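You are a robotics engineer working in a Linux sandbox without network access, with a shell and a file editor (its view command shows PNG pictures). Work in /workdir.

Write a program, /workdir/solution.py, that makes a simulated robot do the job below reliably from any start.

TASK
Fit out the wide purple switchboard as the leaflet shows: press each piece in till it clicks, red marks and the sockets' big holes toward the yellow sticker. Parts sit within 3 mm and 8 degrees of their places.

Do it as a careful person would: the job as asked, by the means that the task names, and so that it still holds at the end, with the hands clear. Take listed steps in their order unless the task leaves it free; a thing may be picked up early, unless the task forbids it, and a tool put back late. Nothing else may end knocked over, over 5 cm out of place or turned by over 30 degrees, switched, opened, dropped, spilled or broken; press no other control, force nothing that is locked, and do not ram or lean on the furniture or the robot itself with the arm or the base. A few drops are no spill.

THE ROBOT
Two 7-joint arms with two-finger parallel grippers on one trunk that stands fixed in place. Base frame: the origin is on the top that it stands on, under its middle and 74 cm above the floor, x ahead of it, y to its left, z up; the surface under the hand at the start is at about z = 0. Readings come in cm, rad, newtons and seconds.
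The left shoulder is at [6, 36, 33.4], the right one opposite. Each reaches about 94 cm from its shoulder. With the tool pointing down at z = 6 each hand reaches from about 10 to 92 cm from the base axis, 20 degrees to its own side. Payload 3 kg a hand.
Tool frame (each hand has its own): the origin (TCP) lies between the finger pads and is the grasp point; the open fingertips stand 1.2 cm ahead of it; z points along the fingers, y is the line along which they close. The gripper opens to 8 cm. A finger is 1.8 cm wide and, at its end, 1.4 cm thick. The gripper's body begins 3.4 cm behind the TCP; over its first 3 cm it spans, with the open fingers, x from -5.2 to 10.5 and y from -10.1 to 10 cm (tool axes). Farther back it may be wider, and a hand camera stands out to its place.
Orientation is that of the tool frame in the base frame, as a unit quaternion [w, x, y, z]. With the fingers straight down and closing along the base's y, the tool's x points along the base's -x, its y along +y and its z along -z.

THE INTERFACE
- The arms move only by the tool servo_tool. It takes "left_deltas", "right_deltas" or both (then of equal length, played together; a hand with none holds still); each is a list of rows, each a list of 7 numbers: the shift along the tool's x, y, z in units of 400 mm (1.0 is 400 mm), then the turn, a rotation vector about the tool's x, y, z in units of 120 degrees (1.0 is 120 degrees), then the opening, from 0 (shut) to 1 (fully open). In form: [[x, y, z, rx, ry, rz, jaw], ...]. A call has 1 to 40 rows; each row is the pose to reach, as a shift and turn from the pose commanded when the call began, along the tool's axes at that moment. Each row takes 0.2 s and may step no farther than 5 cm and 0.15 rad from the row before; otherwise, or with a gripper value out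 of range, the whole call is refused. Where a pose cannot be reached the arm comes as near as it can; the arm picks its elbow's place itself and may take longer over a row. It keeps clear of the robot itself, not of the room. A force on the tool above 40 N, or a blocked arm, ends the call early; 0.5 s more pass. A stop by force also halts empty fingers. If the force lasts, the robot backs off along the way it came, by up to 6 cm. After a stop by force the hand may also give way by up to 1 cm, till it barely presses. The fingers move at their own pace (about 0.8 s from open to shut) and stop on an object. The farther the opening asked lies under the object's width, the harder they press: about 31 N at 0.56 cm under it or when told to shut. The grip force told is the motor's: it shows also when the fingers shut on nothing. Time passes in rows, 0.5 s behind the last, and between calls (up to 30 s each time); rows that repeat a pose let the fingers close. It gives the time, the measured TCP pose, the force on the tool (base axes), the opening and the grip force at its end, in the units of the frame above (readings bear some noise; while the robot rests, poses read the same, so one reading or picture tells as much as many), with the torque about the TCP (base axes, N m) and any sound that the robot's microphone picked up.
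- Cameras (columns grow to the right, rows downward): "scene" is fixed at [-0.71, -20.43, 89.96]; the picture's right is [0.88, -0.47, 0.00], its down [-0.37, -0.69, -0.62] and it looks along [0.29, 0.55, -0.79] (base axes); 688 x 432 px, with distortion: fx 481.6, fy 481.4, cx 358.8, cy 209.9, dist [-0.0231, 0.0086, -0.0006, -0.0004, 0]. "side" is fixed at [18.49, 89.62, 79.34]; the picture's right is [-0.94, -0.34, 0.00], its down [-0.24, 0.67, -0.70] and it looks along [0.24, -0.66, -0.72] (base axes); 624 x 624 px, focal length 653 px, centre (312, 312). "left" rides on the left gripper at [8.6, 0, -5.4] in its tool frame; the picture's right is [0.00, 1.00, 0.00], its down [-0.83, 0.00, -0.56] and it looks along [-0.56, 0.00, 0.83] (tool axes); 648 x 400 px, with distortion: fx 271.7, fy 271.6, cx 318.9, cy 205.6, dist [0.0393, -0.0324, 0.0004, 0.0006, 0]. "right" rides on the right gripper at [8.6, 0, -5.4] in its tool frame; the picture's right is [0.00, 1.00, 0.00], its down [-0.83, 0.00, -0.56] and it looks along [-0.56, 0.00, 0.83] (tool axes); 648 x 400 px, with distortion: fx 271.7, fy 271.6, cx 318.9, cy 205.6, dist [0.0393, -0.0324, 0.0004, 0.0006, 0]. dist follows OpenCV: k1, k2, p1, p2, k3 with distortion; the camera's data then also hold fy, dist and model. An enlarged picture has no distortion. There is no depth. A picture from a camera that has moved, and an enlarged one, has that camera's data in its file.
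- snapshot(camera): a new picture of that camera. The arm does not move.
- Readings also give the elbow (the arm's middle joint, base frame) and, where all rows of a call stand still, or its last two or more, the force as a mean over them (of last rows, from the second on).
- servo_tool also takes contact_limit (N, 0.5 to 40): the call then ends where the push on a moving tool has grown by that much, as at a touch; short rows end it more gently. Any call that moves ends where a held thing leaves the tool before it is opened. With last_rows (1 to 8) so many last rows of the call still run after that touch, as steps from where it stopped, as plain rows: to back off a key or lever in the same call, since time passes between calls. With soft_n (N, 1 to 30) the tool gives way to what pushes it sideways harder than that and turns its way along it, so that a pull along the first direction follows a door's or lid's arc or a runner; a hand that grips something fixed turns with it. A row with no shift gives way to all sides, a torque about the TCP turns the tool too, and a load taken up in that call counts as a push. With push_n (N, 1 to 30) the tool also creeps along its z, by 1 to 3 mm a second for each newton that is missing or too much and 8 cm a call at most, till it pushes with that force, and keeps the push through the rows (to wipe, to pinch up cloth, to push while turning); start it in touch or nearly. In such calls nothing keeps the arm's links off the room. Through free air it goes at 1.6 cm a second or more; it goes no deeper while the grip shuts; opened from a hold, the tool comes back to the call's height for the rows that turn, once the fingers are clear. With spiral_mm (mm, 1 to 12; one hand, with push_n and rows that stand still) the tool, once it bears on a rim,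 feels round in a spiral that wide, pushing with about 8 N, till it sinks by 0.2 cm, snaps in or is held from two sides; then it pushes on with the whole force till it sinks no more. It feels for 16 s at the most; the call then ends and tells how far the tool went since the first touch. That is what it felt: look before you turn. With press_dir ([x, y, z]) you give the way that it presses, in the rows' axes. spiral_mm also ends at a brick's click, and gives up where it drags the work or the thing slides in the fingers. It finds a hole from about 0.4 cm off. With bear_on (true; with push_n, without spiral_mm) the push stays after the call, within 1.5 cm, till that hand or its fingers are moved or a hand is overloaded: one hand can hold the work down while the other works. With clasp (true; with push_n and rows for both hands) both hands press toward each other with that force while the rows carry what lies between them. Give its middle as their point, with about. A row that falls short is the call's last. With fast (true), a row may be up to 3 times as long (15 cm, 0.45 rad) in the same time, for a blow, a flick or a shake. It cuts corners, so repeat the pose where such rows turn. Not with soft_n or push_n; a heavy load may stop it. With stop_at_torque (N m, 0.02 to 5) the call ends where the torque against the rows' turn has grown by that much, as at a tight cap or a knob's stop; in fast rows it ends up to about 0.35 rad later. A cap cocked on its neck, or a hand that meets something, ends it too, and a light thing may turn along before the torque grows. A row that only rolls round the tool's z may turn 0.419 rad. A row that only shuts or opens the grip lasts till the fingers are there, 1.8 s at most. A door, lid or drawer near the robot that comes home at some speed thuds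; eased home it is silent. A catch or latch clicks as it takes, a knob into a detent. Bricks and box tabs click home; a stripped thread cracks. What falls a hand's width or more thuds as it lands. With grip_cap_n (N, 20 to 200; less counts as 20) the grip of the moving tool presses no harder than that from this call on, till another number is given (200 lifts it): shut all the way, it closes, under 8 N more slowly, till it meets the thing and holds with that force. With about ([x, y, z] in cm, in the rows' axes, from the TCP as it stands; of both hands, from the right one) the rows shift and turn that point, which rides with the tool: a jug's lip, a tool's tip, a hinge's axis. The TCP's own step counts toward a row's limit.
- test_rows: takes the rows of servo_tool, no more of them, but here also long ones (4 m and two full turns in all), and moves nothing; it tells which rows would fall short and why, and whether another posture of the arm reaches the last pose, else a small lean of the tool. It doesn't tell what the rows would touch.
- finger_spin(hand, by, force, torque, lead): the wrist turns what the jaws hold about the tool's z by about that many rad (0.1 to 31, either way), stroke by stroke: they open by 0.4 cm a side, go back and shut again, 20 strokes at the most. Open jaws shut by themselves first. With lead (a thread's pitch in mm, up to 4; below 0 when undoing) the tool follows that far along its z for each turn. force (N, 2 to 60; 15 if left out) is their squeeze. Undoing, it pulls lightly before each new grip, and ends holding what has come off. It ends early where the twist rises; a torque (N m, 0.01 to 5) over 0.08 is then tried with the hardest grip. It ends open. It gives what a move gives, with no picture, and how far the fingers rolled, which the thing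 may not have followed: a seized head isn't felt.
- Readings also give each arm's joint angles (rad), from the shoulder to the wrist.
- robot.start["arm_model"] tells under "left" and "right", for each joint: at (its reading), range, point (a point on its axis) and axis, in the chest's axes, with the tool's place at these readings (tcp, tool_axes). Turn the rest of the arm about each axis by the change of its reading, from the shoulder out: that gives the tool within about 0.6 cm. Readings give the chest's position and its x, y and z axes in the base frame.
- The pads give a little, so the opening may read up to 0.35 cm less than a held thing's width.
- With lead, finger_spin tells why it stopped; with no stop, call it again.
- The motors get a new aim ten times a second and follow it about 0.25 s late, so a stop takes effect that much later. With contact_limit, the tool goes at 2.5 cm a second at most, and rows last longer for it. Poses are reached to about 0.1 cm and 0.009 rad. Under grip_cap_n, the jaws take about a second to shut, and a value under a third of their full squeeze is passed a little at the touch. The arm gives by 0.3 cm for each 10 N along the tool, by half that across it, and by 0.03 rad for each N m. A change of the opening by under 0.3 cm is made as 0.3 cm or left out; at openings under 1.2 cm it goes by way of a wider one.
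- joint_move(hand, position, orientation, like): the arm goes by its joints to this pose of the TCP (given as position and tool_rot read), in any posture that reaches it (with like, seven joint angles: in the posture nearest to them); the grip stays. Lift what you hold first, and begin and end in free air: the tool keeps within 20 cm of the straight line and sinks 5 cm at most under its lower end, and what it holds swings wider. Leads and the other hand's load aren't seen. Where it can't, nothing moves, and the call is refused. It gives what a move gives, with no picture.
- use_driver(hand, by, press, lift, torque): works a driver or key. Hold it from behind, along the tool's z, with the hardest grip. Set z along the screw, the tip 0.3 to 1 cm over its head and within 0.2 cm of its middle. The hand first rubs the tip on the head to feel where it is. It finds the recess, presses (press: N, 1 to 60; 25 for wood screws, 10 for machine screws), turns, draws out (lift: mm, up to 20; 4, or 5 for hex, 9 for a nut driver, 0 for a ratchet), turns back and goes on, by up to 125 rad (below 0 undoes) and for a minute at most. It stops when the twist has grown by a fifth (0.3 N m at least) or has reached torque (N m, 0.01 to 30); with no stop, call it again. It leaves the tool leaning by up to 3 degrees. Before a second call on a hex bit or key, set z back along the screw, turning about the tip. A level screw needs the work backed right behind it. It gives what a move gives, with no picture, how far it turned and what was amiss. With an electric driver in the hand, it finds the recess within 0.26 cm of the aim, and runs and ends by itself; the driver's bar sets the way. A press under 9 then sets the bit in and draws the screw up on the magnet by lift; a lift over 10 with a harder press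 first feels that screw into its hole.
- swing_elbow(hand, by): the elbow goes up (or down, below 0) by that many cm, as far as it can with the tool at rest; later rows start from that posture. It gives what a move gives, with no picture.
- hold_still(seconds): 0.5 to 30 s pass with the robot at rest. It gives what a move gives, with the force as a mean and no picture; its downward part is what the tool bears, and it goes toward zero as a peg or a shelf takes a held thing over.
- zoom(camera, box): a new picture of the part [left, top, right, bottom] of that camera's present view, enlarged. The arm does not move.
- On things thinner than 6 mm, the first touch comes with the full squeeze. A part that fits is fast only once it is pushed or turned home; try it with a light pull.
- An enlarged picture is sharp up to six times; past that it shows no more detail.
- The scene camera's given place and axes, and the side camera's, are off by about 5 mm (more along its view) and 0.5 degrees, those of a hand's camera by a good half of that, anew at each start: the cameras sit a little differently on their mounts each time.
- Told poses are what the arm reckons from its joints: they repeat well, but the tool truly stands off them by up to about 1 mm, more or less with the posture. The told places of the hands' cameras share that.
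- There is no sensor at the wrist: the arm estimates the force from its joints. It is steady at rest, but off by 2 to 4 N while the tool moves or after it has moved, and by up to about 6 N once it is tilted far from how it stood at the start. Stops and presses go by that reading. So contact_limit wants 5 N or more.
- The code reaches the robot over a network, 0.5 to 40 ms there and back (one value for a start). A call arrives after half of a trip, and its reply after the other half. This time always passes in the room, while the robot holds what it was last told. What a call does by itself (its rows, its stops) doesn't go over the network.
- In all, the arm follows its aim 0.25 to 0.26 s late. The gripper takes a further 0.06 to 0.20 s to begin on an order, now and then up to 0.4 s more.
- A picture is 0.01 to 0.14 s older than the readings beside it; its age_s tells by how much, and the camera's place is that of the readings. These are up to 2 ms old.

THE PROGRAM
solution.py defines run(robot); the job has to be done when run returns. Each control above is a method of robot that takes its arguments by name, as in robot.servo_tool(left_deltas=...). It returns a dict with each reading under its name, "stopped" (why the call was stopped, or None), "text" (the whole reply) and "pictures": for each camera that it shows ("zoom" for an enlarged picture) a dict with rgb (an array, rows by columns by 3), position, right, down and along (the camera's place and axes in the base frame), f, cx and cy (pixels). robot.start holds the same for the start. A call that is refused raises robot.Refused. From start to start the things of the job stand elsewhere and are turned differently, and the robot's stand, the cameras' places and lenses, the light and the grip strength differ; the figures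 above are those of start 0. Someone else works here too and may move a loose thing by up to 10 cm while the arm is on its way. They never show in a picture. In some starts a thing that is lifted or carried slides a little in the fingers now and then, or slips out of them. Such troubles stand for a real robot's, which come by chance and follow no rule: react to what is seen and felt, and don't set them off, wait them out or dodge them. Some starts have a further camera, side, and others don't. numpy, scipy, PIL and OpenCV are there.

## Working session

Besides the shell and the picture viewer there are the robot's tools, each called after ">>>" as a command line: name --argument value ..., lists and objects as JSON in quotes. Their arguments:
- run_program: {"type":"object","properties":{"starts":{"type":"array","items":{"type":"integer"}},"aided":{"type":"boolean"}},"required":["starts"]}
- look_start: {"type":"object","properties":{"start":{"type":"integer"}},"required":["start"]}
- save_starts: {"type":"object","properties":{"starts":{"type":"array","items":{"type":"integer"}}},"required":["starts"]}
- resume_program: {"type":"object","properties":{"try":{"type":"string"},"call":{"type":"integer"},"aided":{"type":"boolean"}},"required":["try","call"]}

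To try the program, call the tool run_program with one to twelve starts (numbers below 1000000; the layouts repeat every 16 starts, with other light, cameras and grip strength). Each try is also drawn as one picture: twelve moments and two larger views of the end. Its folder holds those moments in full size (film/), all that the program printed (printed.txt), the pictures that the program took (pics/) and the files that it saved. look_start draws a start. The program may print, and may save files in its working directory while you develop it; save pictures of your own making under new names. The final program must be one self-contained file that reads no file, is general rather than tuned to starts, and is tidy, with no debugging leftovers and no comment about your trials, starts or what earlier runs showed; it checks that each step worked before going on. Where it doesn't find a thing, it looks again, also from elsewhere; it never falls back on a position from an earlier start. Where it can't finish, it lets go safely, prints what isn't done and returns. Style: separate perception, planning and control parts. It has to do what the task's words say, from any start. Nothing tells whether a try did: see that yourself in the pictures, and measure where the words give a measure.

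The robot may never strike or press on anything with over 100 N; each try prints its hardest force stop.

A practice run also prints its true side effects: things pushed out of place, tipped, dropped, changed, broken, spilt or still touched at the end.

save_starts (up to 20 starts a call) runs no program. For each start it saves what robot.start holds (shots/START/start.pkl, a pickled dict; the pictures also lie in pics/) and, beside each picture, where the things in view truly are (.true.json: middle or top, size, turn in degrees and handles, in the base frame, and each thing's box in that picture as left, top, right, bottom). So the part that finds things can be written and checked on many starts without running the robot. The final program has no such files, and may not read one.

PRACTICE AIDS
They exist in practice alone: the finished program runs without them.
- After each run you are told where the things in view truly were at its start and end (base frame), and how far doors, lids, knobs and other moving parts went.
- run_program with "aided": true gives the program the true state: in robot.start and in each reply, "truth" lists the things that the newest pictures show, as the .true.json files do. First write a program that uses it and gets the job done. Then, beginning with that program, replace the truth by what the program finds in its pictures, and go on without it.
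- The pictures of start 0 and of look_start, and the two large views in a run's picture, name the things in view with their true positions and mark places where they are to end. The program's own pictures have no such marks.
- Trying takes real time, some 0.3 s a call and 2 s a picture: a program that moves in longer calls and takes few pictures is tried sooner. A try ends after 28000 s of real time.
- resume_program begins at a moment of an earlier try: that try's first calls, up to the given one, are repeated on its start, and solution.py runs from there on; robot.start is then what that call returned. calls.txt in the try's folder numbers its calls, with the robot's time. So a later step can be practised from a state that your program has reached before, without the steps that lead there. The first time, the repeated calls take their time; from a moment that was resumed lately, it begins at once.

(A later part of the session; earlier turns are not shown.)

```bash
cd /workdir; sed -n 201,450p src/e_find.py; cat src/f_reach.py
```

```text
                rows, columns = np.roll(size, quarter) / self.cell
                lines = cv2.blur(rises[0], (int(0.4 * columns) * 2 + 1, 1)), cv2.blur(rises[1], (1, int(0.4 * rows) * 2 + 1))
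                sides = [sign * np.roll(lines[axis], sign * round(length / 2), axis)
                         for axis, length in enumerate((rows, columns)) for sign in (1, -1)]
                score = sum(sides) / 6 + functools.reduce(np.minimum, sides) / 3
                score = cv2.warpAffine(score, warp, signal.shape[::-1], flags=cv2.WARP_INVERSE_MAP | cv2.INTER_LINEAR)
                yaws[score > best] = (yaw + 90 * quarter) * DEG
                best = np.maximum(best, score)
        return [(self.points[index], yaws[index]) for index in self.peaks(best, least, min(size) / 2)]


def find_board(views, fitted, screens):
    plan = Overhead(views, BOARD_SIZE[2], 0.5)
    fits = [board_near(level(point, yaw + half_turn), fitted, views, 1.5, 4 * DEG, screens)
            for point, yaw in plan.rectangles(hue(plan.rgb, PURPLE), BOARD_SIZE[:2], 0.2)[:2] for half_turn in (0, np.pi)]
    return max((fit for fit in fits if fit.support > 0.5), key=lambda fit: fit.seen, default=None)


def find_leaflets(sights):
    """The poses of the leaflets that stand along the far side of the top."""
    views, screens = [view for views, _ in sights for view in views], [fingers for _, fingers in sights]
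    fits, shifts = [], grid(span(12, 0.8), span(8, 0.8), [0])
    for y in range(-64, 100, 16):
        frames = [level((50, y, 0), yaw - np.pi / 2) @ pose(turn=rot(0, LEAFLET_SLOPE)) for yaw in span(9 * DEG, 3 * DEG)]
        fits += [refine(LEAFLET, frame, views, (3, 3, 0.01, 0.003, 0.003, 0.1), (1.5, 1, 0.8), screens, slack=0.4)
                 for frame in sweep(LEAFLET, frames, shifts, views, 0.8, screens, keep=1)]
    leaflets = []
    for fit in sorted(fits, key=lambda fit: -fit.seen * fit.support):
        if fit.support > 0.55 and fit.seen > 25 and all(apart(fit.frame, other)[0] > 40 for other in leaflets):
            face = carry(fit.frame, grid(span(20, 1), np.arange(1, 32), [0]))
            before = carry(fit.frame, grid(span(20, 1), [0], [0])) - 3 * X
            sheet, ground = (colours(points, views, screens) @ PALE for points in (face, before))
            if len(sheet) and len(ground) and np.median(sheet) > 1.16 * np.median(ground):
                leaflets.append(fit.frame)
    return leaflets


def find_parts(views, screens, height=0.0):
    """The parts that stand on the level of this height. screens are the known things that hide some of it."""
    plan = Overhead(views, height + 1.9, 0.14)
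    parts = []

    def showing(point):
        shown = [view for view in views if view.shows(point + span(3, 3)[:, None] * (1, 1, 0), 0).any()]
        return shown if any(visible(point[None], view, screens)[0] for view in shown) else []

    light = np.log(plan.rgb[..., 1] + 20)
    for kinds in ((BLANK,), (SOCKET, REGULATOR)):
        for (point, yaw), kind in itertools.product(plan.rectangles(light, kinds[0].size, 0.3)[:40], kinds):
            if showing(point):
                frame = level(plan.under(point, kind.top, height), yaw)
                parts.append(recognise(kind, frame, showing(point), screens))
    plates = [part for part in parts if part.score > LIKELY]
    for kind, points, swing in ((KNOB, plan.blobs(RED, 0.2, 0.12), 0), (FUSE, plan.blobs(BLUE, 0.6, 0.2), np.pi / 2)):
        points = [point for point in points if showing(point) and not any(plate.covers(point, 0) for plate in plates)]
        parts += [part_near(kind, pose(plan.under(point, kind.top, height)), showing(point), 1.2, swing, screens)
                  for point in points[:20]]
    return parts


@functools.cache
def attitudes(kind, tilts, step=15 * DEG):
    """Poses about the kind's middle with these tilts, leaving out those that have the same outline."""
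    period = 1 if kind is KNOB else 6 if kind.size == SQUARE else 12
    found = []
    for tilt in np.radians(tilts):
        headings = np.linspace(0, 2 * np.pi, max(int(2 * np.pi * np.sin(tilt) / step), 1), endpoint=False)
        spins = range(0, period, 6 if len(tilts) < 5 and len(headings) > 1 else 1)
        found += [pose(turn=rot(2, heading) @ rot(0, tilt) @ rot(2, spin * step)) @ pose(-Z * kind.crown / 2)
                  for heading in headings for spin in spins]
    return found


def nearby(things, point, reach=9):
    kept = [(frame, boxes[Solids([(frame, boxes)]).distances(point[None])[0] < reach]) for frame, boxes in things]
    return [(frame, boxes) for frame, boxes in kept if len(boxes)]


def odd_spots(views, screens, board):
    """Points on the top or the board where something shows that is not known."""
    plan = Overhead(views, 1.2, 0.4)
    smooth = np.clip(plan.rgb, 0, 255).astype(np.uint8)
    contrast = abs(np.log((smooth + 10.0) / (cv2.medianBlur(smooth, 31) + 10.0))).max(-1)
    odd = cv2.erode(((contrast > 0.15) & (smooth.max(-1) > 0)).astype(np.uint8), np.ones((2, 2)))
    points = plan.points[odd > 0]
    lifted = plan.under(points, 0, board[2, 3] + 1)
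    aboard = (abs(carry(inverse(board), lifted)[:, :2]) < np.divide(BOARD_SIZE[:2], 2) + 1).all(1)
    points = np.where(aboard[:, None], lifted, points)
    for frame, boxes in screens:
        points = points[~hidden(points, plan.eye, frame, boxes, 0.4).any(1)]
    crowd = (cdist(points, points) < 2).sum(1)
    spots = np.zeros((0, 3))
    for point in points[np.argsort(-crowd)][np.sort(crowd)[::-1] >= 8]:
        if (np.linalg.norm(spots - point, axis=1) > 3.2).all():
            spots = np.vstack([spots, point])
    return spots


def colour_of_top(views, screens, board):
    around = carry(board, grid(span(20, 2), span(14, 2), [-BOARD_SIZE[2]]))
    return np.median(colours(around, views, screens), axis=0) + 1


def tone(kind, frame, views, screens, top):
    """0 to 1: whether what shows at the frame is pale, dark or blue as the kind is, against the top's colour."""
    x, y = np.divide(kind.size, 2) - (0.75 if kind is KNOB else 0.45)
    height = kind.top - (0.8 if kind in (KNOB, FUSE) else PLATE / 2)
    rgb = colours(carry(frame, grid((-x, 0, x), (-y, 0, y), [height])), views, screens) / top
    if not len(rgb):
        return 0.0
    light, grey = rgb.mean(1), ramp(np.ptp(rgb, axis=1) / (rgb.mean(1) + 0.1), 0.5, 0.3)
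    shares = {KNOB: grey * ramp(light, 1.2, 0.85), FUSE: ramp(hue(100 * rgb, BLUE), 0.15, 0.45)}
    return float(ramp(shares.get(kind, grey * ramp(light, 1.0, 1.3)).mean(), 0.2, 0.75))


def glimpse(kind, point, views, screens, top):
    """The part of this kind that may lie near the point, upright or not, in views from afar."""
    views, screens = [view for view in views if view.shows(point[None], -20)[0]], nearby(screens, point)
    frames = [pose(point) @ attitude for attitude in attitudes(kind, (0, 72, 180))]
    parts = []
    for start in sweep(kind.contour, frames, grid(span(2.1, 0.3), span(2.1, 0.3), [0]), views, 0.3, keep=3):
        fit = refine(kind.contour, start, views, (1, 1, 0.5, 0.2, 0.2, 0.2), (0.4, 0.3, 0.2), screens, slack=0.08)
        looks = 0.3 + 0.7 * tone(kind, fit.frame, views, screens, top)
        parts.append(Part(kind, fit.frame, fit.support * ramp(fit.seen, 10, 26) * looks))
    return max(parts, key=lambda part: part.score)


def has_gone(part, sights):
    """Whether views that should show the part do not. A sight is the views from one point with their screens."""
    corners, scores = part.kind.bounds(part.frame), []
    for views, screens in sights:
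        if np.any([visible(corners, view, screens) for view in views], axis=0).all():
            seen = part_near(part.kind, part.frame, views, 0.6, 0, screens)
            scores.append(max(seen.outline - 0.15, seen.score) * (apart(seen.frame, part.frame)[0] < 1))
    return max(scores, default=1) < 0.35


def is_known(part, world):
    """Whether the part is just a second sighting of a loose or fitted one."""
    others = world.loose + [Part(place.kind, world.board @ pose(place.point)) for place in world.fitted]
    return any(np.linalg.norm((other.middle - part.middle)[:2]) < 1.2 for other in others
               if (other.kind in (KNOB, FUSE)) == (part.kind in (KNOB, FUSE)))


def find_leads(views, screens, world):
    """Glimpses of what may be the missing parts. Those far from where one was last seen count for less."""
    def remoteness(points):
        return cdist(np.reshape(points, (-1, 3))[:, :2], np.reshape(world.last_seen, (-1, 3))[:, :2]).min(1, initial=40)

    spots, top = odd_spots(views, screens, world.board), colour_of_top(views, screens, world.board)
    kinds = {(kind.size, kind.top): kind for kind in world.missing_kinds()}.values()
    leads = [glimpse(kind, spot, views, screens, top) for spot in spots[np.argsort(remoteness(spots))[:120]] for kind in kinds]
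    return [replace(lead, score=lead.score - remoteness(lead.middle)[0] / 80) for lead in leads if not is_known(lead, world)]


def can_rest(kind, frame, things, world):
    """0 to 1: whether a part at the frame touches the top or the things and, but for the open places, keeps out of them."""
    points = carry(frame, kind.corners)
    holes = [Part(place.kind, world.board @ pose(place.point)) for place in world.open_places()]
    clear = np.array([not any(hole.covers(point, 0) for hole in holes) for point in points])
    gaps = np.minimum(Solids(things).distances(points).min(1), points[:, 2])
    return float(ramp(gaps[clear].min(initial=0), -0.8, -0.35) * ramp(gaps.min(), 1.2, 0.6))


def stray_fits(kind, starts, views, screens, rating):
    """The best few fits from these starts, and from those turned over or stood level."""
    def fitted(start, doubt=(2, 2, 2, 0.3, 0.3, 0.3)):
        return refine(kind.contour, start, views, doubt, (0.5, 0.4, 0.25, 0.15, 0.1), screens, slack=0.08)

    fits = [fitted(fit.frame) for fit in sorted(map(fitted, starts), key=rating, reverse=True)[:8]]
    flip = pose(Z * (kind.top if kind is KNOB else 2 * kind.top - PLATE), rot(1, np.pi))
    fits += [fitted(fit.frame @ flip) for fit in fits[:4]]
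    return fits + [fitted(level(carry(fit.frame, Z * kind.top) * (1, 1, 0), yaw_of(fit.frame)), LYING)
                   for fit in fits if tilt_of(fit.frame) < 20 * DEG and abs(fit.frame[2, 3]) < 0.7]


def stray_part(kind, fit, views, screens):
    """The part of the fit, turned as its marks tell where its face shows, and resting on or over the top."""
    frame, looks = raised(fit.frame, max(-lowest(fit.frame, kind.shape.boxes), 0)), 0.7
    facing = [view for view in views if unit(view.eye - carry(frame, Z * kind.top)) @ frame[:3, 2] > 0.3]
    if facing:
        turns = [fit.frame @ turn for turn in kind.turns()]
        scores = [np.median([likeness(kind, turn, [view], screens) for view in facing]) for turn in turns]
        frame, looks = frame @ kind.turns()[np.argmax(scores)], max(scores)
    if facing and kind is KNOB:
        frame = refine(kind.shape, frame, facing, [0.001] * 5 + [0.3], (0.3, 0.15, 0.1), screens, frame[:3, :3]).frame
    return Part(kind, frame, fit.support * ramp(fit.seen, 25, 60) * (0.3 + 0.7 * looks), fit.support)


def part_astray(kind, point, views, world):
    """The part of this kind that lies near the point in any attitude, from close views from several sides."""
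    things = world.large_things() + world.small_things()
    shape, screens, every_way = kind.contour, nearby(things, point), attitudes(kind, tuple(range(0, 181, 15)))

    def rating(fit):
        return fit.seen * fit.support * can_rest(kind, fit.frame, things, world)

    starts = []
    for view in (views[0], views[-1]):
        frames = [pose(point) @ attitude for attitude in every_way]
        across = sweep(shape, frames, grid(span(2.4, 0.4), span(2.4, 0.4), [0]), [view], 0.5, keep=60)
        starts += sweep(shape, across, span(2.4, 0.3)[:, None] * unit(point - view.eye), views, 0.4, screens, keep=30)
    fits = stray_fits(kind, starts, views, screens, rating)
    best = max(fits, key=rating)
    if 0.4 < best.support < 0.9:
        frames = [pose(Part(kind, best.frame).middle) @ attitude for attitude in every_way]
        starts = sweep(shape, frames, grid(*[span(0.3, 0.3)] * 3), views, 0.3, screens, keep=40)
        fits += stray_fits(kind, starts, views, screens, rating)
    rated = []
    for fit in fits:
        part = stray_part(kind, fit, views, screens)
        part.score *= can_rest(kind, fit.frame, things, world)
        rated.append((part.score * fit.seen * (1 if part.stray else 1.2), part))
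    return max(rated, key=lambda entry: entry[0])[1]


def likeliest(parts, kinds):
    """For each of the kinds the best of the parts that does not lie where a better one does."""
    chosen, taken, wanted = [], [], list(kinds)
    for part in sorted(parts, key=lambda part: -part.score):
        if part.score > LIKELY and all(not other.covers(part.frame[:3, 3], 1.0) for other in taken):
            taken.append(part)
            if part.kind in wanted:
                wanted.remove(part.kind)
                chosen.append(part)
    return chosen


def find_clutter(sights, fixed, world):
    """Points where the strongly coloured things of other jobs may stand: no view shows the bare top behind them."""
    points = grid(np.arange(0, 68), np.arange(-45, 80), (2.5, 4, 5.5))
    views, screens = [view for views, _ in sights for view in views], [fingers for _, fingers in sights]
    known = fixed + world.large_things() + world.small_things()
    top = colour_of_top(views, known + screens, world.board)
    coloured, bare = np.zeros((2, len(points)), bool)
    for view in views:
        index = np.flatnonzero(view.shows(points) & ~bare)
        if len(index):
            rgb = view.colour(points[index]) / top
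            strong = (np.ptp(rgb, axis=1) > 0.6 * rgb.mean(1) + 0.05) & (rgb[:, 1] < rgb.max(1))
            index, strong = (values[visible(points[index], view, screens)] for values in (index, strong))
            bare[index[~strong]] = True
            index = index[strong]
            behind = view.eye + (points[index] - view.eye) * view.eye[2] / (view.eye[2] - points[index, 2:])
            explained = [hidden(behind, view.eye, frame, boxes, 1.2).any(1) for frame, boxes in known]
            coloured[index[~np.any(explained, axis=0)]] = True
    return points[coloured & ~bare]


# ======================================================================================================
# Planning: postures and the room that they need
# ======================================================================================================

class Solids:
    """Boxes in the base frame, from pairs of a frame (or many frames) and the boxes that ride on it."""

    def __init__(self, things):
        turns, centres, halves = [], [], []
        for frames, boxes in things:
            frames = np.reshape(frames, (-1, 4, 4))
            turns.append(np.repeat(frames[:, :3, :3], len(boxes), axis=0))
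            centres.append((boxes[:, 0] @ frames[:, :3, :3].transpose(0, 2, 1) + frames[:, None, :3, 3]).reshape(-1, 3))
            halves.append(np.tile(boxes[:, 1], (len(frames), 1)))
        self.turns, self.centres, self.halves = map(np.concatenate, (turns, centres, halves))

    def distances(self, points):
        """From each point to each box; below zero inside it."""
        local = (points @ self.turns.transpose(1, 0, 2).reshape(3, -1)).reshape(*points.shape[:-1], len(self.centres), 3)
        beyond = abs(local - np.einsum("mi,mij->mj", self.centres, self.turns)) - self.halves
        return np.linalg.norm(np.maximum(beyond, 0), axis=-1) + np.minimum(beyond.max(-1), 0)

    def gap(self, other, limit=4.0):
        """The least room between these boxes and the other's, by separating axes; limit at the most."""
        mine, theirs = np.nonzero(other.distances(self.centres) < np.linalg.norm(self.halves, axis=1)[:, None] + limit)
        if not len(mine):
            return limit
        a, b = self.turns[mine].transpose(0, 2, 1), other.turns[theirs].transpose(0, 2, 1)
        axes = unit(np.concatenate([a, b, np.cross(a[:, :, None], b[:, None]).reshape(-1, 9, 3)], axis=1))
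        room = abs(axes @ (self.centres[mine] - other.centres[theirs])[..., None])
        for sides, halves in ((a, self.halves[mine]), (b, other.halves[theirs])):
            room -= abs(axes @ sides.transpose(0, 2, 1)) @ halves[..., None]
        room[np.linalg.norm(axes, axis=-1) < 0.5] = -np.inf
        return min(limit, room.max(1).min())


class Chain:
    """The kinematics of one arm. A posture is a row of seven joint angles."""

    def __init__(self, start, name):
        model = start["arm_model"][name]
        self.shoulder = np.array(start["chest position"]) + np.array(model["point"][1]) @ np.array(start["chest axes"])
        self.low, self.high = np.array(model["range"]).T
        self.high[3] -= 0.08
        self.low[4], self.high[4] = -1.5, 1.5    # short of where the wrist flips over
        self.signs = np.where(np.arange(7) % 2, 1, np.sign(model["axis"][0][2]))
        self.link = ARM_BALLS[:, 0].astype(int)

    def forward(self, postures):
        """The tool's poses and the centres of the arm's balls."""
        angles = np.atleast_2d(postures) * self.signs
        turns = [rot(2, np.zeros(len(angles)))]
        for joint in range(7):
            turns.append(turns[-1] @ rot(1 if joint % 2 else 2, angles[:, joint]))
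        elbow = turns[3] @ UPPER_ARM
        wrist = elbow + turns[4] @ FOREARM
        tool = wrist + turns[6] @ WRIST
        origins = [0 * elbow] * 4 + [elbow - turns[4] @ UPPER_ARM, wrist - turns[5] @ (UPPER_ARM + FOREARM),
                                     wrist - turns[6] @ (UPPER_ARM + FOREARM),
                                     tool - turns[7] @ (UPPER_ARM + FOREARM + WRIST)]
        balls = np.einsum("knij,kj->nki", np.array(turns)[self.link], ARM_BALLS[:, 1:4])
        tools = np.tile(np.eye(4), (len(angles), 1, 1))
        tools[:, :3, :3], tools[:, :3, 3] = turns[7], tool + self.shoulder
        return tools, balls + np.array(origins)[self.link].transpose(1, 0, 2) + self.shoulder

    def postures(self, tool):
        """Postures that reach the pose, over the last joint's range in two branches; NaN where there is none."""
        q7 = np.linspace(self.low[6], self.high[6], 145) * self.signs[6]
        sixth = tool[:3, :3] @ rot(2, -q7)
        wrist = tool[:3, 3] - sixth @ WRIST - self.shoulder
        upper, fore = np.linalg.norm(UPPER_ARM), np.linalg.norm(FOREARM)
        found = []
        with np.errstate(invalid="ignore"):
            bend = np.arccos(((wrist ** 2).sum(1) - upper ** 2 - fore ** 2) / (2 * upper * fore))
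            q4 = np.arctan2(*UPPER_ARM[::2]) - np.arctan2(*FOREARM[::2]) + bend
            in_fourth, in_sixth = rot(1, -q4) @ UPPER_ARM + FOREARM, np.einsum("nji,nj->ni", sixth, wrist)
            swing = np.arccos(in_fourth[:, 2] / np.hypot(in_sixth[:, 0], in_sixth[:, 2]))
            q6 = (1.8 - swing - np.arctan2(in_sixth[:, 0], in_sixth[:, 2])) % (2 * np.pi) - 1.8
            in_fifth = np.einsum("nij,nj->ni", rot(1, q6), in_sixth) * np.sign(in_fourth[:, :1])
            q5 = -np.arctan2(in_fifth[:, 1], in_fifth[:, 0])
            for shoulder_side in (1, -1):
                third = shoulder_side * sixth @ rot(1, -q6) @ rot(2, -q5) @ rot(1, -q4)
                q1, q3 = np.arctan2(third[:, 1, 2], third[:, 0, 2]), np.arctan2(third[:, 2, 1], -third[:, 2, 0])
                q2 = shoulder_side * np.arccos(np.clip(shoulder_side * third[:, 2, 2], -1, 1))
                found.append(np.stack([q1, q2, q3, q4, q5, q6, q7], 1) * self.signs)
        return np.concatenate(found)

    def slack(self, postures):
        """How far the postures keep from the joints' limits. The elbow folds less far while the forearm is twisted."""
        room = np.minimum(postures - self.low, self.high - postures)
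        room[..., 3] -= 0.17 * np.sin(postures[..., 4]) ** 4
        return np.nan_to_num(room.min(-1), nan=-1)

    def folded_up(self, twist):
        """A posture high above the work, pointing ahead; twist turns the shoulder's housings."""
        return np.array([twist, -0.2, -twist, 1.1, 0, 2.2, 0]) * self.signs
```

```bash
cd /workdir; cat src/g_plan.py
```

```text
OTHER = {"left": "right", "right": "left"}
UNSEEN = Shape().solid((120, 0, 14), (200, 400, 28)).solid((117, 0, 50), (100, 400, 200)).boxes
WALL = Shape().solid((50, 0, 50), (100, 400, 200)).boxes
HAND = Solids([(np.eye(4), HAND_BOXES)])


class Room:
    """Tells how freely one arm moves while the other stands still."""

    def __init__(self, chains, name, idle_posture, world, without=()):
        self.name, self.chain = name, chains[name]
        other_tool, (self.other_balls,) = chains[OTHER[name]].forward(idle_posture)
        large = [(np.eye(4), FIXTURES), (other_tool, HAND_BOXES)] + world.large_things()
        if world.leaflets:
            large.append((pose(X * max(carry(leaflet, Y * LEAFLET_SIZE[1])[0] for leaflet in world.leaflets)), WALL))
        else:
            large.append((np.eye(4), UNSEEN))
        self.large = Solids([(frame, boxes[:len(FIXTURES)]) for frame, boxes in large])
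        self.all = Solids(large + world.small_things(without))

    def hand_gap(self, tools, bulk):
        return Solids([(np.asarray(tools) @ offset, boxes) for offset, boxes in bulk]).gap(self.all)

    def arm_gap(self, postures):
        """For each posture the least room of the links, and that between the hand and the robot."""
        tools, balls = self.chain.forward(postures)
        link, radius = self.chain.link, ARM_BALLS[:, 4]
        gaps = [(self.large.distances(balls[:, link > 2]).min(-1) - radius[link > 2]).min(-1)]
        other = np.broadcast_to(self.other_balls, balls.shape)
        for mine, those, theirs in ((link > 2, other, link >= 0), (link > 4, balls, link < 3)):
            between = np.linalg.norm(balls[:, mine, None] - those[:, None, theirs], axis=-1)
            gaps.append((between - radius[mine, None] - radius[theirs]).min((1, 2)))
            local = (those[:, theirs] - tools[:, None, :3, 3]) @ tools[:, :3, :3]
            gaps.append((HAND.distances(local).min(-1) - radius[theirs]).min(-1))
        return np.min(gaps, axis=0)

    def best_posture(self, tools, near):
        """A posture for the first pose from which the arm can go on through the others, and its cost."""
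        track = []
        for tool in tools:
            postures = self.chain.postures(tool)
            postures = postures[self.chain.slack(postures) > 0.04]
            if not len(postures):
                return None, np.inf
            track.append(postures[cdist(track[-1], postures).argmin(1)] if track else postures[::len(postures) // 30 + 1])
        track = np.array(track)
        stride = abs(np.diff(track, axis=0, prepend=track[:1])).max((0, 2))
        gap = self.arm_gap(track.reshape(-1, 7)).reshape(len(tools), -1).min(0)
        cost = (4 * np.maximum(0.3 - self.chain.slack(track).min(0), 0) + 0.6 * np.maximum(4 - gap, 0) + stride
                + 0.2 * abs(track[0] - near).max(1) + 0.15 * (track[-1][:, [2, 4]] ** 2).sum(1))
        cost[(gap < 1.2) | (stride > 1)] = np.inf
        return track[0, cost.argmin()], cost.min()

    def free_between(self, start, goal, bulk, hand_margin, arm_margin):
        steps = np.linspace(start, goal, int(abs(goal - start).max() / 0.06) + 2)
        tools = self.chain.forward(steps)[0]
        points = tools[:, :3, 3]
        way = unit(points[-1] - points[0])
        along = np.clip((points - points[0]) @ way, 0, np.linalg.norm(points[-1] - points[0]))
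        return (np.linalg.norm(points - points[0] - along[:, None] * way, axis=1).max() < 18
                and points[:, 2].min() > points[[0, -1], 2].min() - 4
                and self.hand_gap(tools, bulk) >= hand_margin and self.arm_gap(steps).min() >= arm_margin)

    def paths(self, start, goal, bulk):
        """Lists of postures that lead to the goal along straight joint moves, the short ones first."""
        hand_margin = min(2.5, self.hand_gap(self.chain.forward([start, goal])[0], bulk) - 0.3)
        arm_margin = min(2.5, self.arm_gap([start, goal]).min() - 0.3)

        def free(a, b):
            return self.free_between(a, b, bulk, hand_margin, arm_margin)

        if free(start, goal):
            yield [goal]
        random = np.random.default_rng(0)
        vias = start + random.uniform(0, 1, (500, 1)) * (goal - start)
        vias += random.normal(size=vias.shape) * random.uniform(0.05, 0.7, (500, 1))
        vias = vias[self.chain.slack(vias) > 0.06]
        vias = vias[self.arm_gap(vias) > arm_margin + 1]
        from_start, to_goal = [], []
        for via in sorted(vias, key=lambda via: np.linalg.norm(via - start) + np.linalg.norm(via - goal)):
            there, onward = free(start, via), free(via, goal)
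            if there and onward:
                yield [via, goal]
            elif there or onward:
                (from_start if there else to_goal).append(via)
        pairs = sorted(itertools.product(from_start, to_goal), key=lambda pair: np.linalg.norm(pair[0] - pair[1]))
        yield from ([*pair, goal] for pair in pairs[:200] if free(*pair))


# ======================================================================================================
# Planning: grasps and transfers
# ======================================================================================================

HOLD_DEPTH = 0.48      # how far ahead of the TCP the held point lies
LEAST_ENTRY = 0.4      # how far a part has to be in its place before the fingers let go
HOVER = 3.0            # the length of the straight way in to a stop
TRAVEL_HEIGHT = 14.0
WORK_MIDDLE = np.array([32.0, 5, 0])


@dataclass(eq=False)
class Grasp:
    """A way to hold a part, in the part's frame. Leaning, skewed, off-centre and shallow ones are for cramped spots."""
    kind: Kind
    yaw: float
    pitch: float = 0.0      # round the line along which the fingers close; a half turn comes from behind
    roll: float = 0.0
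    skew: float = 0.0
    offset: float = 0.0     # along the face that is held, from its middle
    shallow: float = 0.0    # how much nearer to the fingertips it is held
    by_foot: bool = False
    cost: float = 0.0

    @property
    def across(self):
        """The axis of the part along which the fingers close."""
        return int(abs(np.cos(self.yaw)) > 0.5)

    @property
    def size(self):
        return self.kind.foot[0] if self.by_foot else self.kind.size

    @property
    def width(self):
        return self.size[self.across]

    @property
    def span(self):
        """The room that the part takes between the fingers as they come in."""
        return (self.width + 1.8 * np.sin(abs(self.skew))) / np.cos(self.skew)

    @property
    def fits(self):
        """Whether the part can be set into its place with it."""
        plain = -20 * DEG < self.pitch < 35 * DEG and not (self.roll or self.skew or self.offset or self.by_foot)
        return plain and (self.across == 1 or self.kind.size != NARROW)

    def seen_from(self, turn):
        point = rot(2, self.yaw) @ X * self.offset
        point[2] = self.kind.foot[1] if self.by_foot else self.kind.grip
        return inverse(pose(point, turn) @ pose(-Z * (HOLD_DEPTH + self.shallow)))

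    def hold(self):
        """The part's pose in the tool's frame as the fingers come in."""
        return self.seen_from(downward(self.yaw + self.skew, self.pitch) @ rot(0, self.roll))

    def held(self):
        """And once they have squared it."""
        return self.seen_from(downward(self.yaw, self.pitch))

    @property
    def parting(self):
        """The opening that lets the part go free."""
        return self.kind.size[self.across] + 1

    def release(self):
        """The pose nearest to upright in which the part can be let go on or just over the top, about the origin."""
        for tilt in np.arange(0, 150, 10) * DEG:
            frame = pose(turn=rot(2, self.yaw) @ rot(1, -np.sign(self.pitch) * tilt) @ rot(2, -self.yaw))
            frame = raised(frame, -lowest(frame, self.kind.shape.boxes))
            drop = max(0.3 - lowest(frame @ inverse(self.held), hand_boxes(FULL_OPENING)), 0)
            if drop <= 0.3 + 0.8 * tilt:
                break
        return raised(frame, drop)


class Pinch:
    """A hold on a stray part by whatever faces the fingers meet. It only serves to move the part as it lies."""
    width = 1.2

    def __init__(self, part, turn, lift):
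        corners = carry(part.frame, part.kind.corners)
        across = (corners - part.middle) @ turn[:, 1]
        point = part.middle + lift * Z + (across.min() + across.max()) / 2 * turn[:, 1]
        self.hold = self.held = inverse(pose(point, turn) @ pose(-Z * HOLD_DEPTH)) @ part.frame
        self.span = np.ptp(across)
        self.parting = self.span + 1
        self.cost = self.span + 3 * lift + 3 * np.arccos(min(-turn[2, 2], 1))
        self.lying = pose((0.3 - corners[:, 2].min()) * Z - point * (1, 1, 0)) @ part.frame

    def release(self):
        return self.lying


def pinches_of(part):
    pinches = [Pinch(part, downward(yaw * DEG, pitch * DEG), lift)
               for yaw, pitch, lift in itertools.product(range(0, 360, 15), range(-30, 46, 15), (0, 0.4, 0.8))]
    return sorted((pinch for pinch in pinches if pinch.span < FULL_OPENING - 0.8), key=lambda pinch: pinch.cost)


def grasps_of(kind, frame=None):
    """The grasps of an upright part, or of a stray one at the frame, the plain ones first.
    Those of a stray one are the plainer the nearer to upright they can set it down."""
    stray, round_one = frame is not None, kind is KNOB
    skews = (0,) if stray or round_one else (0, -15, 15, -30, 30)
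    rolls = (0, -8, 8, -16, 16) if stray else (0, -8, 8)
    insets = () if round_one else ((0.7, 2), (0.3, 3)) if stray else ((0.7, 2),)
    grasps = []
    for yaw, pitch in itertools.product(range(0, 360, 15 if round_one else 90), range(-180, 180, 15)):
        turn = (frame[:3, :3] if stray else np.eye(3)) @ downward(yaw * DEG, pitch * DEG)
        lean = np.arccos(min(-turn[2, 2], 1)) / DEG
        if lean > 50:
            continue
        depths = (0, 0.25, 0.5, 0.72) if stray else (min(abs(pitch) / 60, 0.4),)
        for roll, skew, shallow, by_foot in itertools.product(rolls, skews, depths, {False, abs(pitch) >= 90}):
            cost = (lean / 20 + abs(roll) / 2.7 + abs(skew) / 4 + 12 * shallow ** 2 * stray
                    + max(pitch - 50, -30 - pitch, 0) / 5)
            grasp = Grasp(kind, *np.radians([yaw, pitch, roll, skew]), 0, shallow, by_foot, cost)
            grasps.append(grasp)
            for side, (inset, more) in itertools.product((-1, 1), insets):
                grasps.append(replace(grasp, offset=side * (grasp.size[1 - grasp.across] / 2 - inset), cost=cost + more))
    return sorted((grasp for grasp in grasps if grasp.span < FULL_OPENING - 1.2), key=lambda grasp: grasp.cost)


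GRASPS = {kind: grasps_of(kind) for kind in KINDS}
FITTING_GRASPS = {kind: [replace(grasp, cost=grasp.cost + 8 * abs(grasp.pitch)) for grasp in grasps if grasp.fits]
                  for kind, grasps in GRASPS.items()}


def bulk_of(opening, kind=None, hold=None):
    """The hand and what it holds, as pairs of a pose in the tool's frame and the boxes that ride on it."""
    hand = [(np.eye(4), hand_boxes(opening))]
    return hand + [(hold, kind.shape.boxes)] if kind else hand


@dataclass
class Stop:
    """A pose to work at. The arm travels to the posture above it, and the hand comes in by way of hover."""
    tool: np.ndarray
    hover: np.ndarray
    above: np.ndarray
    posture: np.ndarray
    opening: float
    cost: float


@dataclass
class Transfer:
    """One part brought by one hand to a target: its place, or a spot from which it is easier to take.
    There is no pick if the part stands in its place already."""
    name: str
    part: Part
    grasp: Grasp
    idle: np.ndarray
    pick: Stop
    target: np.ndarray = None
    drop: Stop = None
    place: Place = None

    @property
    def cost(self):
        return self.grasp.cost + sum(stop.cost for stop in (self.pick, self.drop) if stop)


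class Planner:
    """Chooses hand, grasp and postures. It avoids what has failed before."""

    def __init__(self, start, world):
        self.chains = {name: Chain(start, name) for name in OTHER}
        self.world = world
        self.failures = []    # pairs of a hand and a pose at which it had a setback
        self.pressed = []     # places in which a stray part was pressed as it stood

    def idle_posture(self, name, point=None):
        """Where the arm waits while the other works at the point: its shoulder's housings turned aside."""
        chain = self.chains[name]
        if point is None or np.linalg.norm((point - chain.shoulder)[:2]) > 30:
            point = WORK_MIDDLE
        return chain.folded_up(np.clip(np.arctan2(*(point - chain.shoulder)[1::-1]), -2, 2))

    def fixed_things(self):
        return [(np.eye(4), FIXTURES[1:4])] + [(pose(chain.shoulder), FOOT) for chain in self.chains.values()]

    def room(self, name, idle, without=()):
        return Room(self.chains, name, idle, self.world, without)

    def viewpoint(self, point, postures):
        """The hand that best looks straight down from the point, its posture, and that of the other arm."""
        found = []
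        for name, yaw in itertools.product(OTHER, np.arange(4) * np.pi / 2):
            idle = self.idle_posture(OTHER[name], point)
            room, turn = self.room(name, idle), downward(yaw, CAMERA_SLANT)
            tool = pose(point - turn @ CAMERA[:3, 3], turn)
            posture, cost = room.best_posture([tool], postures[name])
            if cost < np.inf and room.hand_gap(tool, bulk_of(FULL_OPENING)) > 2.5:
                found.append((cost + 2 * abs(np.sin(yaw)), name, posture, idle))
        return min(found, key=lambda entry: entry[0])[1:] if found else None

    def ways_in(self, room, tool):
        """Pairs of a hover pose and a pose above it, with what they cost."""
        point = tool[:3, 3]
        outward, inward = unit(np.array([point - room.chain.shoulder, WORK_MIDDLE - point]) * (1, 1, 0))
        axis = -tool[:3, 2]
        backs = [(Z, Z, 0)] if axis[2] > 0.999 else [(axis, Z, 0), (Z, Z, 0.5)] + [(axis, axis, 0)] * bool(axis[2] > 0.6)
        for aside, (back, up, cost) in itertools.product((0 * Z, 6 * outward, 6 * inward, 12 * inward), backs):
            hover = pose(HOVER * back) @ tool
            rise = up * max(TRAVEL_HEIGHT - hover[2, 3], 1) / up[2]
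            yield hover, pose(rise + aside) @ hover, cost + np.linalg.norm(aside) / 15

    def stop(self, room, kind, hold, frame, openings, near, margin=0.2):
        """How the hand gets to hold the part at this frame, or None."""
        tool, best = frame @ inverse(hold), None
        gaps = [room.hand_gap(tool, bulk_of(opening)) for opening in openings]
        risks = [5 * max(0.4 - gap, 0) + 0.8 * index if gap >= margin else np.inf for index, gap in enumerate(gaps)]
        if min(risks) == np.inf or room.best_posture([tool], near)[1] == np.inf:
            return None
        opening = openings[np.argmin(risks)]
        empty, loaded = bulk_of(opening), bulk_of(opening, kind, hold)
        for hover, above, cost in self.ways_in(room, tool):
            if best and best.cost < cost + 1.5:
                continue
            way = [between(hover, above, share) for share in (0, 0.2, 0.4, 0.6, 0.8, 1)]
            if min(room.hand_gap(between(tool, hover, 0.5), empty), room.hand_gap(way, loaded)) >= margin:
                posture, effort = room.best_posture([above, hover, tool], near)
                clutter = Solids([([tool, *way[:2]], hand_boxes(opening))]).distances(self.world.clutter).min(initial=9)
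                cost += effort + 0.5 * max(3 - room.hand_gap(above, loaded), 0) + 6 * np.clip(1.5 - clutter, 0, 1.5)
                if cost < (best.cost if best else np.inf):
                    best = Stop(tool, hover, above, posture, opening, cost)
        if best:
            best.cost += min(risks) + 6 * sum(
                name == room.name and np.all(np.less(apart(where, tool), (3, 0.2))) for name, where in self.failures)
        return best

    def pick(self, room, idle, part, grasp, near):
        stop = self.stop(room, part.kind, grasp.hold, part.frame, (grasp.span + 1.2, grasp.span + 0.7), near)
        return stop and Transfer(room.name, part, grasp, idle, stop)

    def picks(self, part, postures, grasps, without=(), place=None):
        """The ways to take the part with these grasps, and on to the place, leaving out those far worse than the best."""
        idles = {name: self.idle_posture(OTHER[name], part.frame[:3, 3]) for name in OTHER}
        rooms = [self.room(name, idle, (part, *without)) for name, idle in idles.items()]
        found = []
        for grasp, room in itertools.product(grasps, rooms):
            if grasp.cost > 0.1 and grasp.cost + 0.5 > min((pick.cost for pick in found), default=np.inf):
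                break
            pick = self.pick(room, idles[room.name], part, grasp, postures[room.name])
            if pick:
                found += self.set_in(pick, place) if place else [pick]
        return sorted(found, key=lambda pick: pick.cost)

    def set_in(self, pick, place):
        """The ways to go on from the pick and set the part into the place."""
        kind, room = place.kind, self.room(pick.name, pick.idle, (pick.part,))
        for target in place.targets():
            entered = self.world.board @ raised(target, kind.sink - LEAST_ENTRY + 0.1)
            stop = self.stop(room, kind, pick.grasp.hold, entered, [pick.grasp.width + 0.6], pick.pick.posture, 0)
            if stop:
                yield replace(pick, target=target, drop=stop, place=place)

    def entry_depth(self, transfer, hold):
        """How far the fingers can take the part into its place."""
        sink, room = transfer.part.kind.sink, self.room(transfer.name, transfer.idle, (transfer.part,))
        for depth in np.arange(sink - 0.3, LEAST_ENTRY, -0.04):
            tool = self.world.board @ raised(transfer.target, sink - depth) @ inverse(hold)
            if room.hand_gap(tool, bulk_of(transfer.drop.opening)) > 0.08:
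                return depth
        return LEAST_ENTRY

    def put_down(self, pick, frame):
        """The way to go on from the pick and set the part down on the top, if the hand can."""
        room = self.room(pick.name, pick.idle, (pick.part,))
        stop = self.stop(room, pick.part.kind, pick.grasp.held, frame, [pick.grasp.parting], pick.pick.posture)
        return stop and replace(pick, target=frame, drop=stop)

    def direct(self, part, place, postures):
        return self.picks(part, postures, FITTING_GRASPS[part.kind], place=place)

    def free_spots(self, part):
        """Bare spots on the top between the arms, the roomy and handy ones first."""
        spots = grid(np.arange(18, 46, 3), span(33, 3), [1.0])
        spots = spots[abs(spots[:, 1] - self.world.board[1, 3]) < 32]
        room = Solids(self.world.large_things() + self.world.small_things((part,))).distances(spots).min(-1)
        room = np.minimum(room, cdist(spots[:, :2], self.world.clutter[:, :2]).min(1, initial=99))
        order = np.argsort(0.5 * np.maximum(8 - room, 0) + np.linalg.norm(spots - WORK_MIDDLE, axis=1) / 15)
        chosen = []
        for spot in spots[order][room[order] > 4.2] * (1, 1, 0):
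            if all(np.linalg.norm(spot - other) > 5 for other in chosen):
                chosen.append(spot)
        return chosen

    def by_way_of_the_top(self, part, place, postures):
        """The best way to move the part to a spot from which it can go to its place, and the cost of both legs."""
        picks = self.picks(part, postures, GRASPS[part.kind])[:6]
        best, least, lying = None, np.inf, part.frame
        for count, spot in enumerate(self.free_spots(part)[:10] if picks else []):
            if count >= 2 and best:
                break
            for yaw in yaw_of(self.world.board) + np.arange(8 if part.kind.marked else 4) * np.pi / 4:
                part.frame = level(spot, yaw)
                onward = min((way.cost for way in self.direct(part, place, postures)), default=np.inf)
                for pick, half_turns in itertools.product(picks, range(1 if part.kind.marked else 2)):
                    way = pick.cost + onward + 0.5 < least and self.put_down(pick, level(spot, yaw + np.pi * half_turns))
                    if way and way.cost + onward < least:
                        best, least = way, way.cost + onward
        part.frame = lying
        return best, least

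    def clearing(self, part, postures):
        """A transfer that takes away a neighbour which keeps the fingers from the part."""
        near = [other for other in self.world.loose
                if other is not part and not other.stray and apart(other.frame, part.frame)[0] < 14]
        if self.picks(part, postures, grasps_of(part.kind, part.frame) if part.stray else GRASPS[part.kind], near):
            for other in sorted(near, key=lambda other: apart(other.frame, part.frame)[0]):
                own_place = next(place for place in PLACES[::-1] if place.kind is other.kind)
                way, _ = self.by_way_of_the_top(other, own_place, postures)
                if way:
                    return way
        return None

    def transfer(self, place, postures, working):
        """The next transfer toward filling the place; working is the hand that moved last."""
        parts = [part for part in self.world.loose if part.kind is place.kind and not part.stray]
        ways = [(way, way.cost + (way.name != working)) for part in parts for way in self.direct(part, place, postures)]
        for part in sorted(parts, key=lambda part: np.linalg.norm(part.frame[:3, 3] - WORK_MIDDLE)):
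            if min((cost for _, cost in ways), default=np.inf) > 7 and not any(way and not way.place for way, _ in ways):
                way, cost = self.by_way_of_the_top(part, place, postures)
                ways.append((way, cost + 2))
        way = min(ways, key=lambda entry: entry[1], default=(None,))[0]
        return way or first(self.clearing(part, postures) for part in parts)

    def renewed(self, transfer, near):
        """The same transfer for the world as it is now known, or None if it cannot be done any more."""
        room = self.room(transfer.name, transfer.idle, (transfer.part,))
        pick = self.pick(room, transfer.idle, transfer.part, transfer.grasp, near)
        return pick and self.onward(replace(transfer, pick=pick.pick))

    def onward(self, transfer):
        """The transfer with its second half planned anew, or None."""
        if transfer.place:
            return min(self.set_in(transfer, transfer.place), key=lambda way: way.cost, default=None)
        return self.put_down(transfer, transfer.target)

    def aside(self, transfer):
        """The best way to put the held part down anywhere, as near to upright as can be, or None."""
        transfer, release = replace(transfer, place=None), transfer.grasp.release()
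        ways = []
        for count, spot in enumerate(self.free_spots(transfer.part)[:10]):
            if count < 2 or not ways:
                ways += filter(None, (self.put_down(transfer, level(spot, yaw) @ release) for yaw in np.arange(8) * np.pi / 4))
        return min(ways, key=lambda way: way.cost, default=None)

    def pressing(self, part, postures):
        """If the stray part stands in an open place of its kind, the right way round: how to press it home there."""
        places = [place for place in self.world.open_places() if place.kind is part.kind and self.pressed.count(place) < 2]
        for place, target in ((place, target) for place in places for target in place.targets()):
            if stands_in(part.kind, self.world.board @ target, part.frame):
                ways = []
                for name, grasp in itertools.product(OTHER, FITTING_GRASPS[part.kind]):
                    idle = self.idle_posture(OTHER[name], part.frame[:3, 3])
                    stop = self.stop(self.room(name, idle, (part,)), part.kind, grasp.hold,
                                     self.world.board @ raised(target, part.kind.sink), [grasp.width + 0.6], postures[name], 0)
                    ways += [Transfer(name, part, grasp, idle, None, target, stop, place)] if stop else []
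                return min(ways, key=lambda way: way.cost, default=None)
        return None

    def rescue(self, part, postures):
        """A transfer that presses a stray part home, or brings it onto the top, upright or nearer to it; or None."""
        picks = (pick for grasps in (grasps_of(part.kind, part.frame), pinches_of(part))
                 for pick in self.picks(part, postures, grasps))
        return self.pressing(part, postures) or first(map(self.aside, picks)) or self.clearing(part, postures)

    def next_transfer(self, places, postures, working):
        """What to do next toward filling the places, stray parts first; or None."""
        rescues = (self.rescue(part, postures) for part in self.world.loose if part.stray)
        transfers = (self.transfer(place, postures, working) for place in places)
        return first(itertools.chain(rescues, transfers))
```

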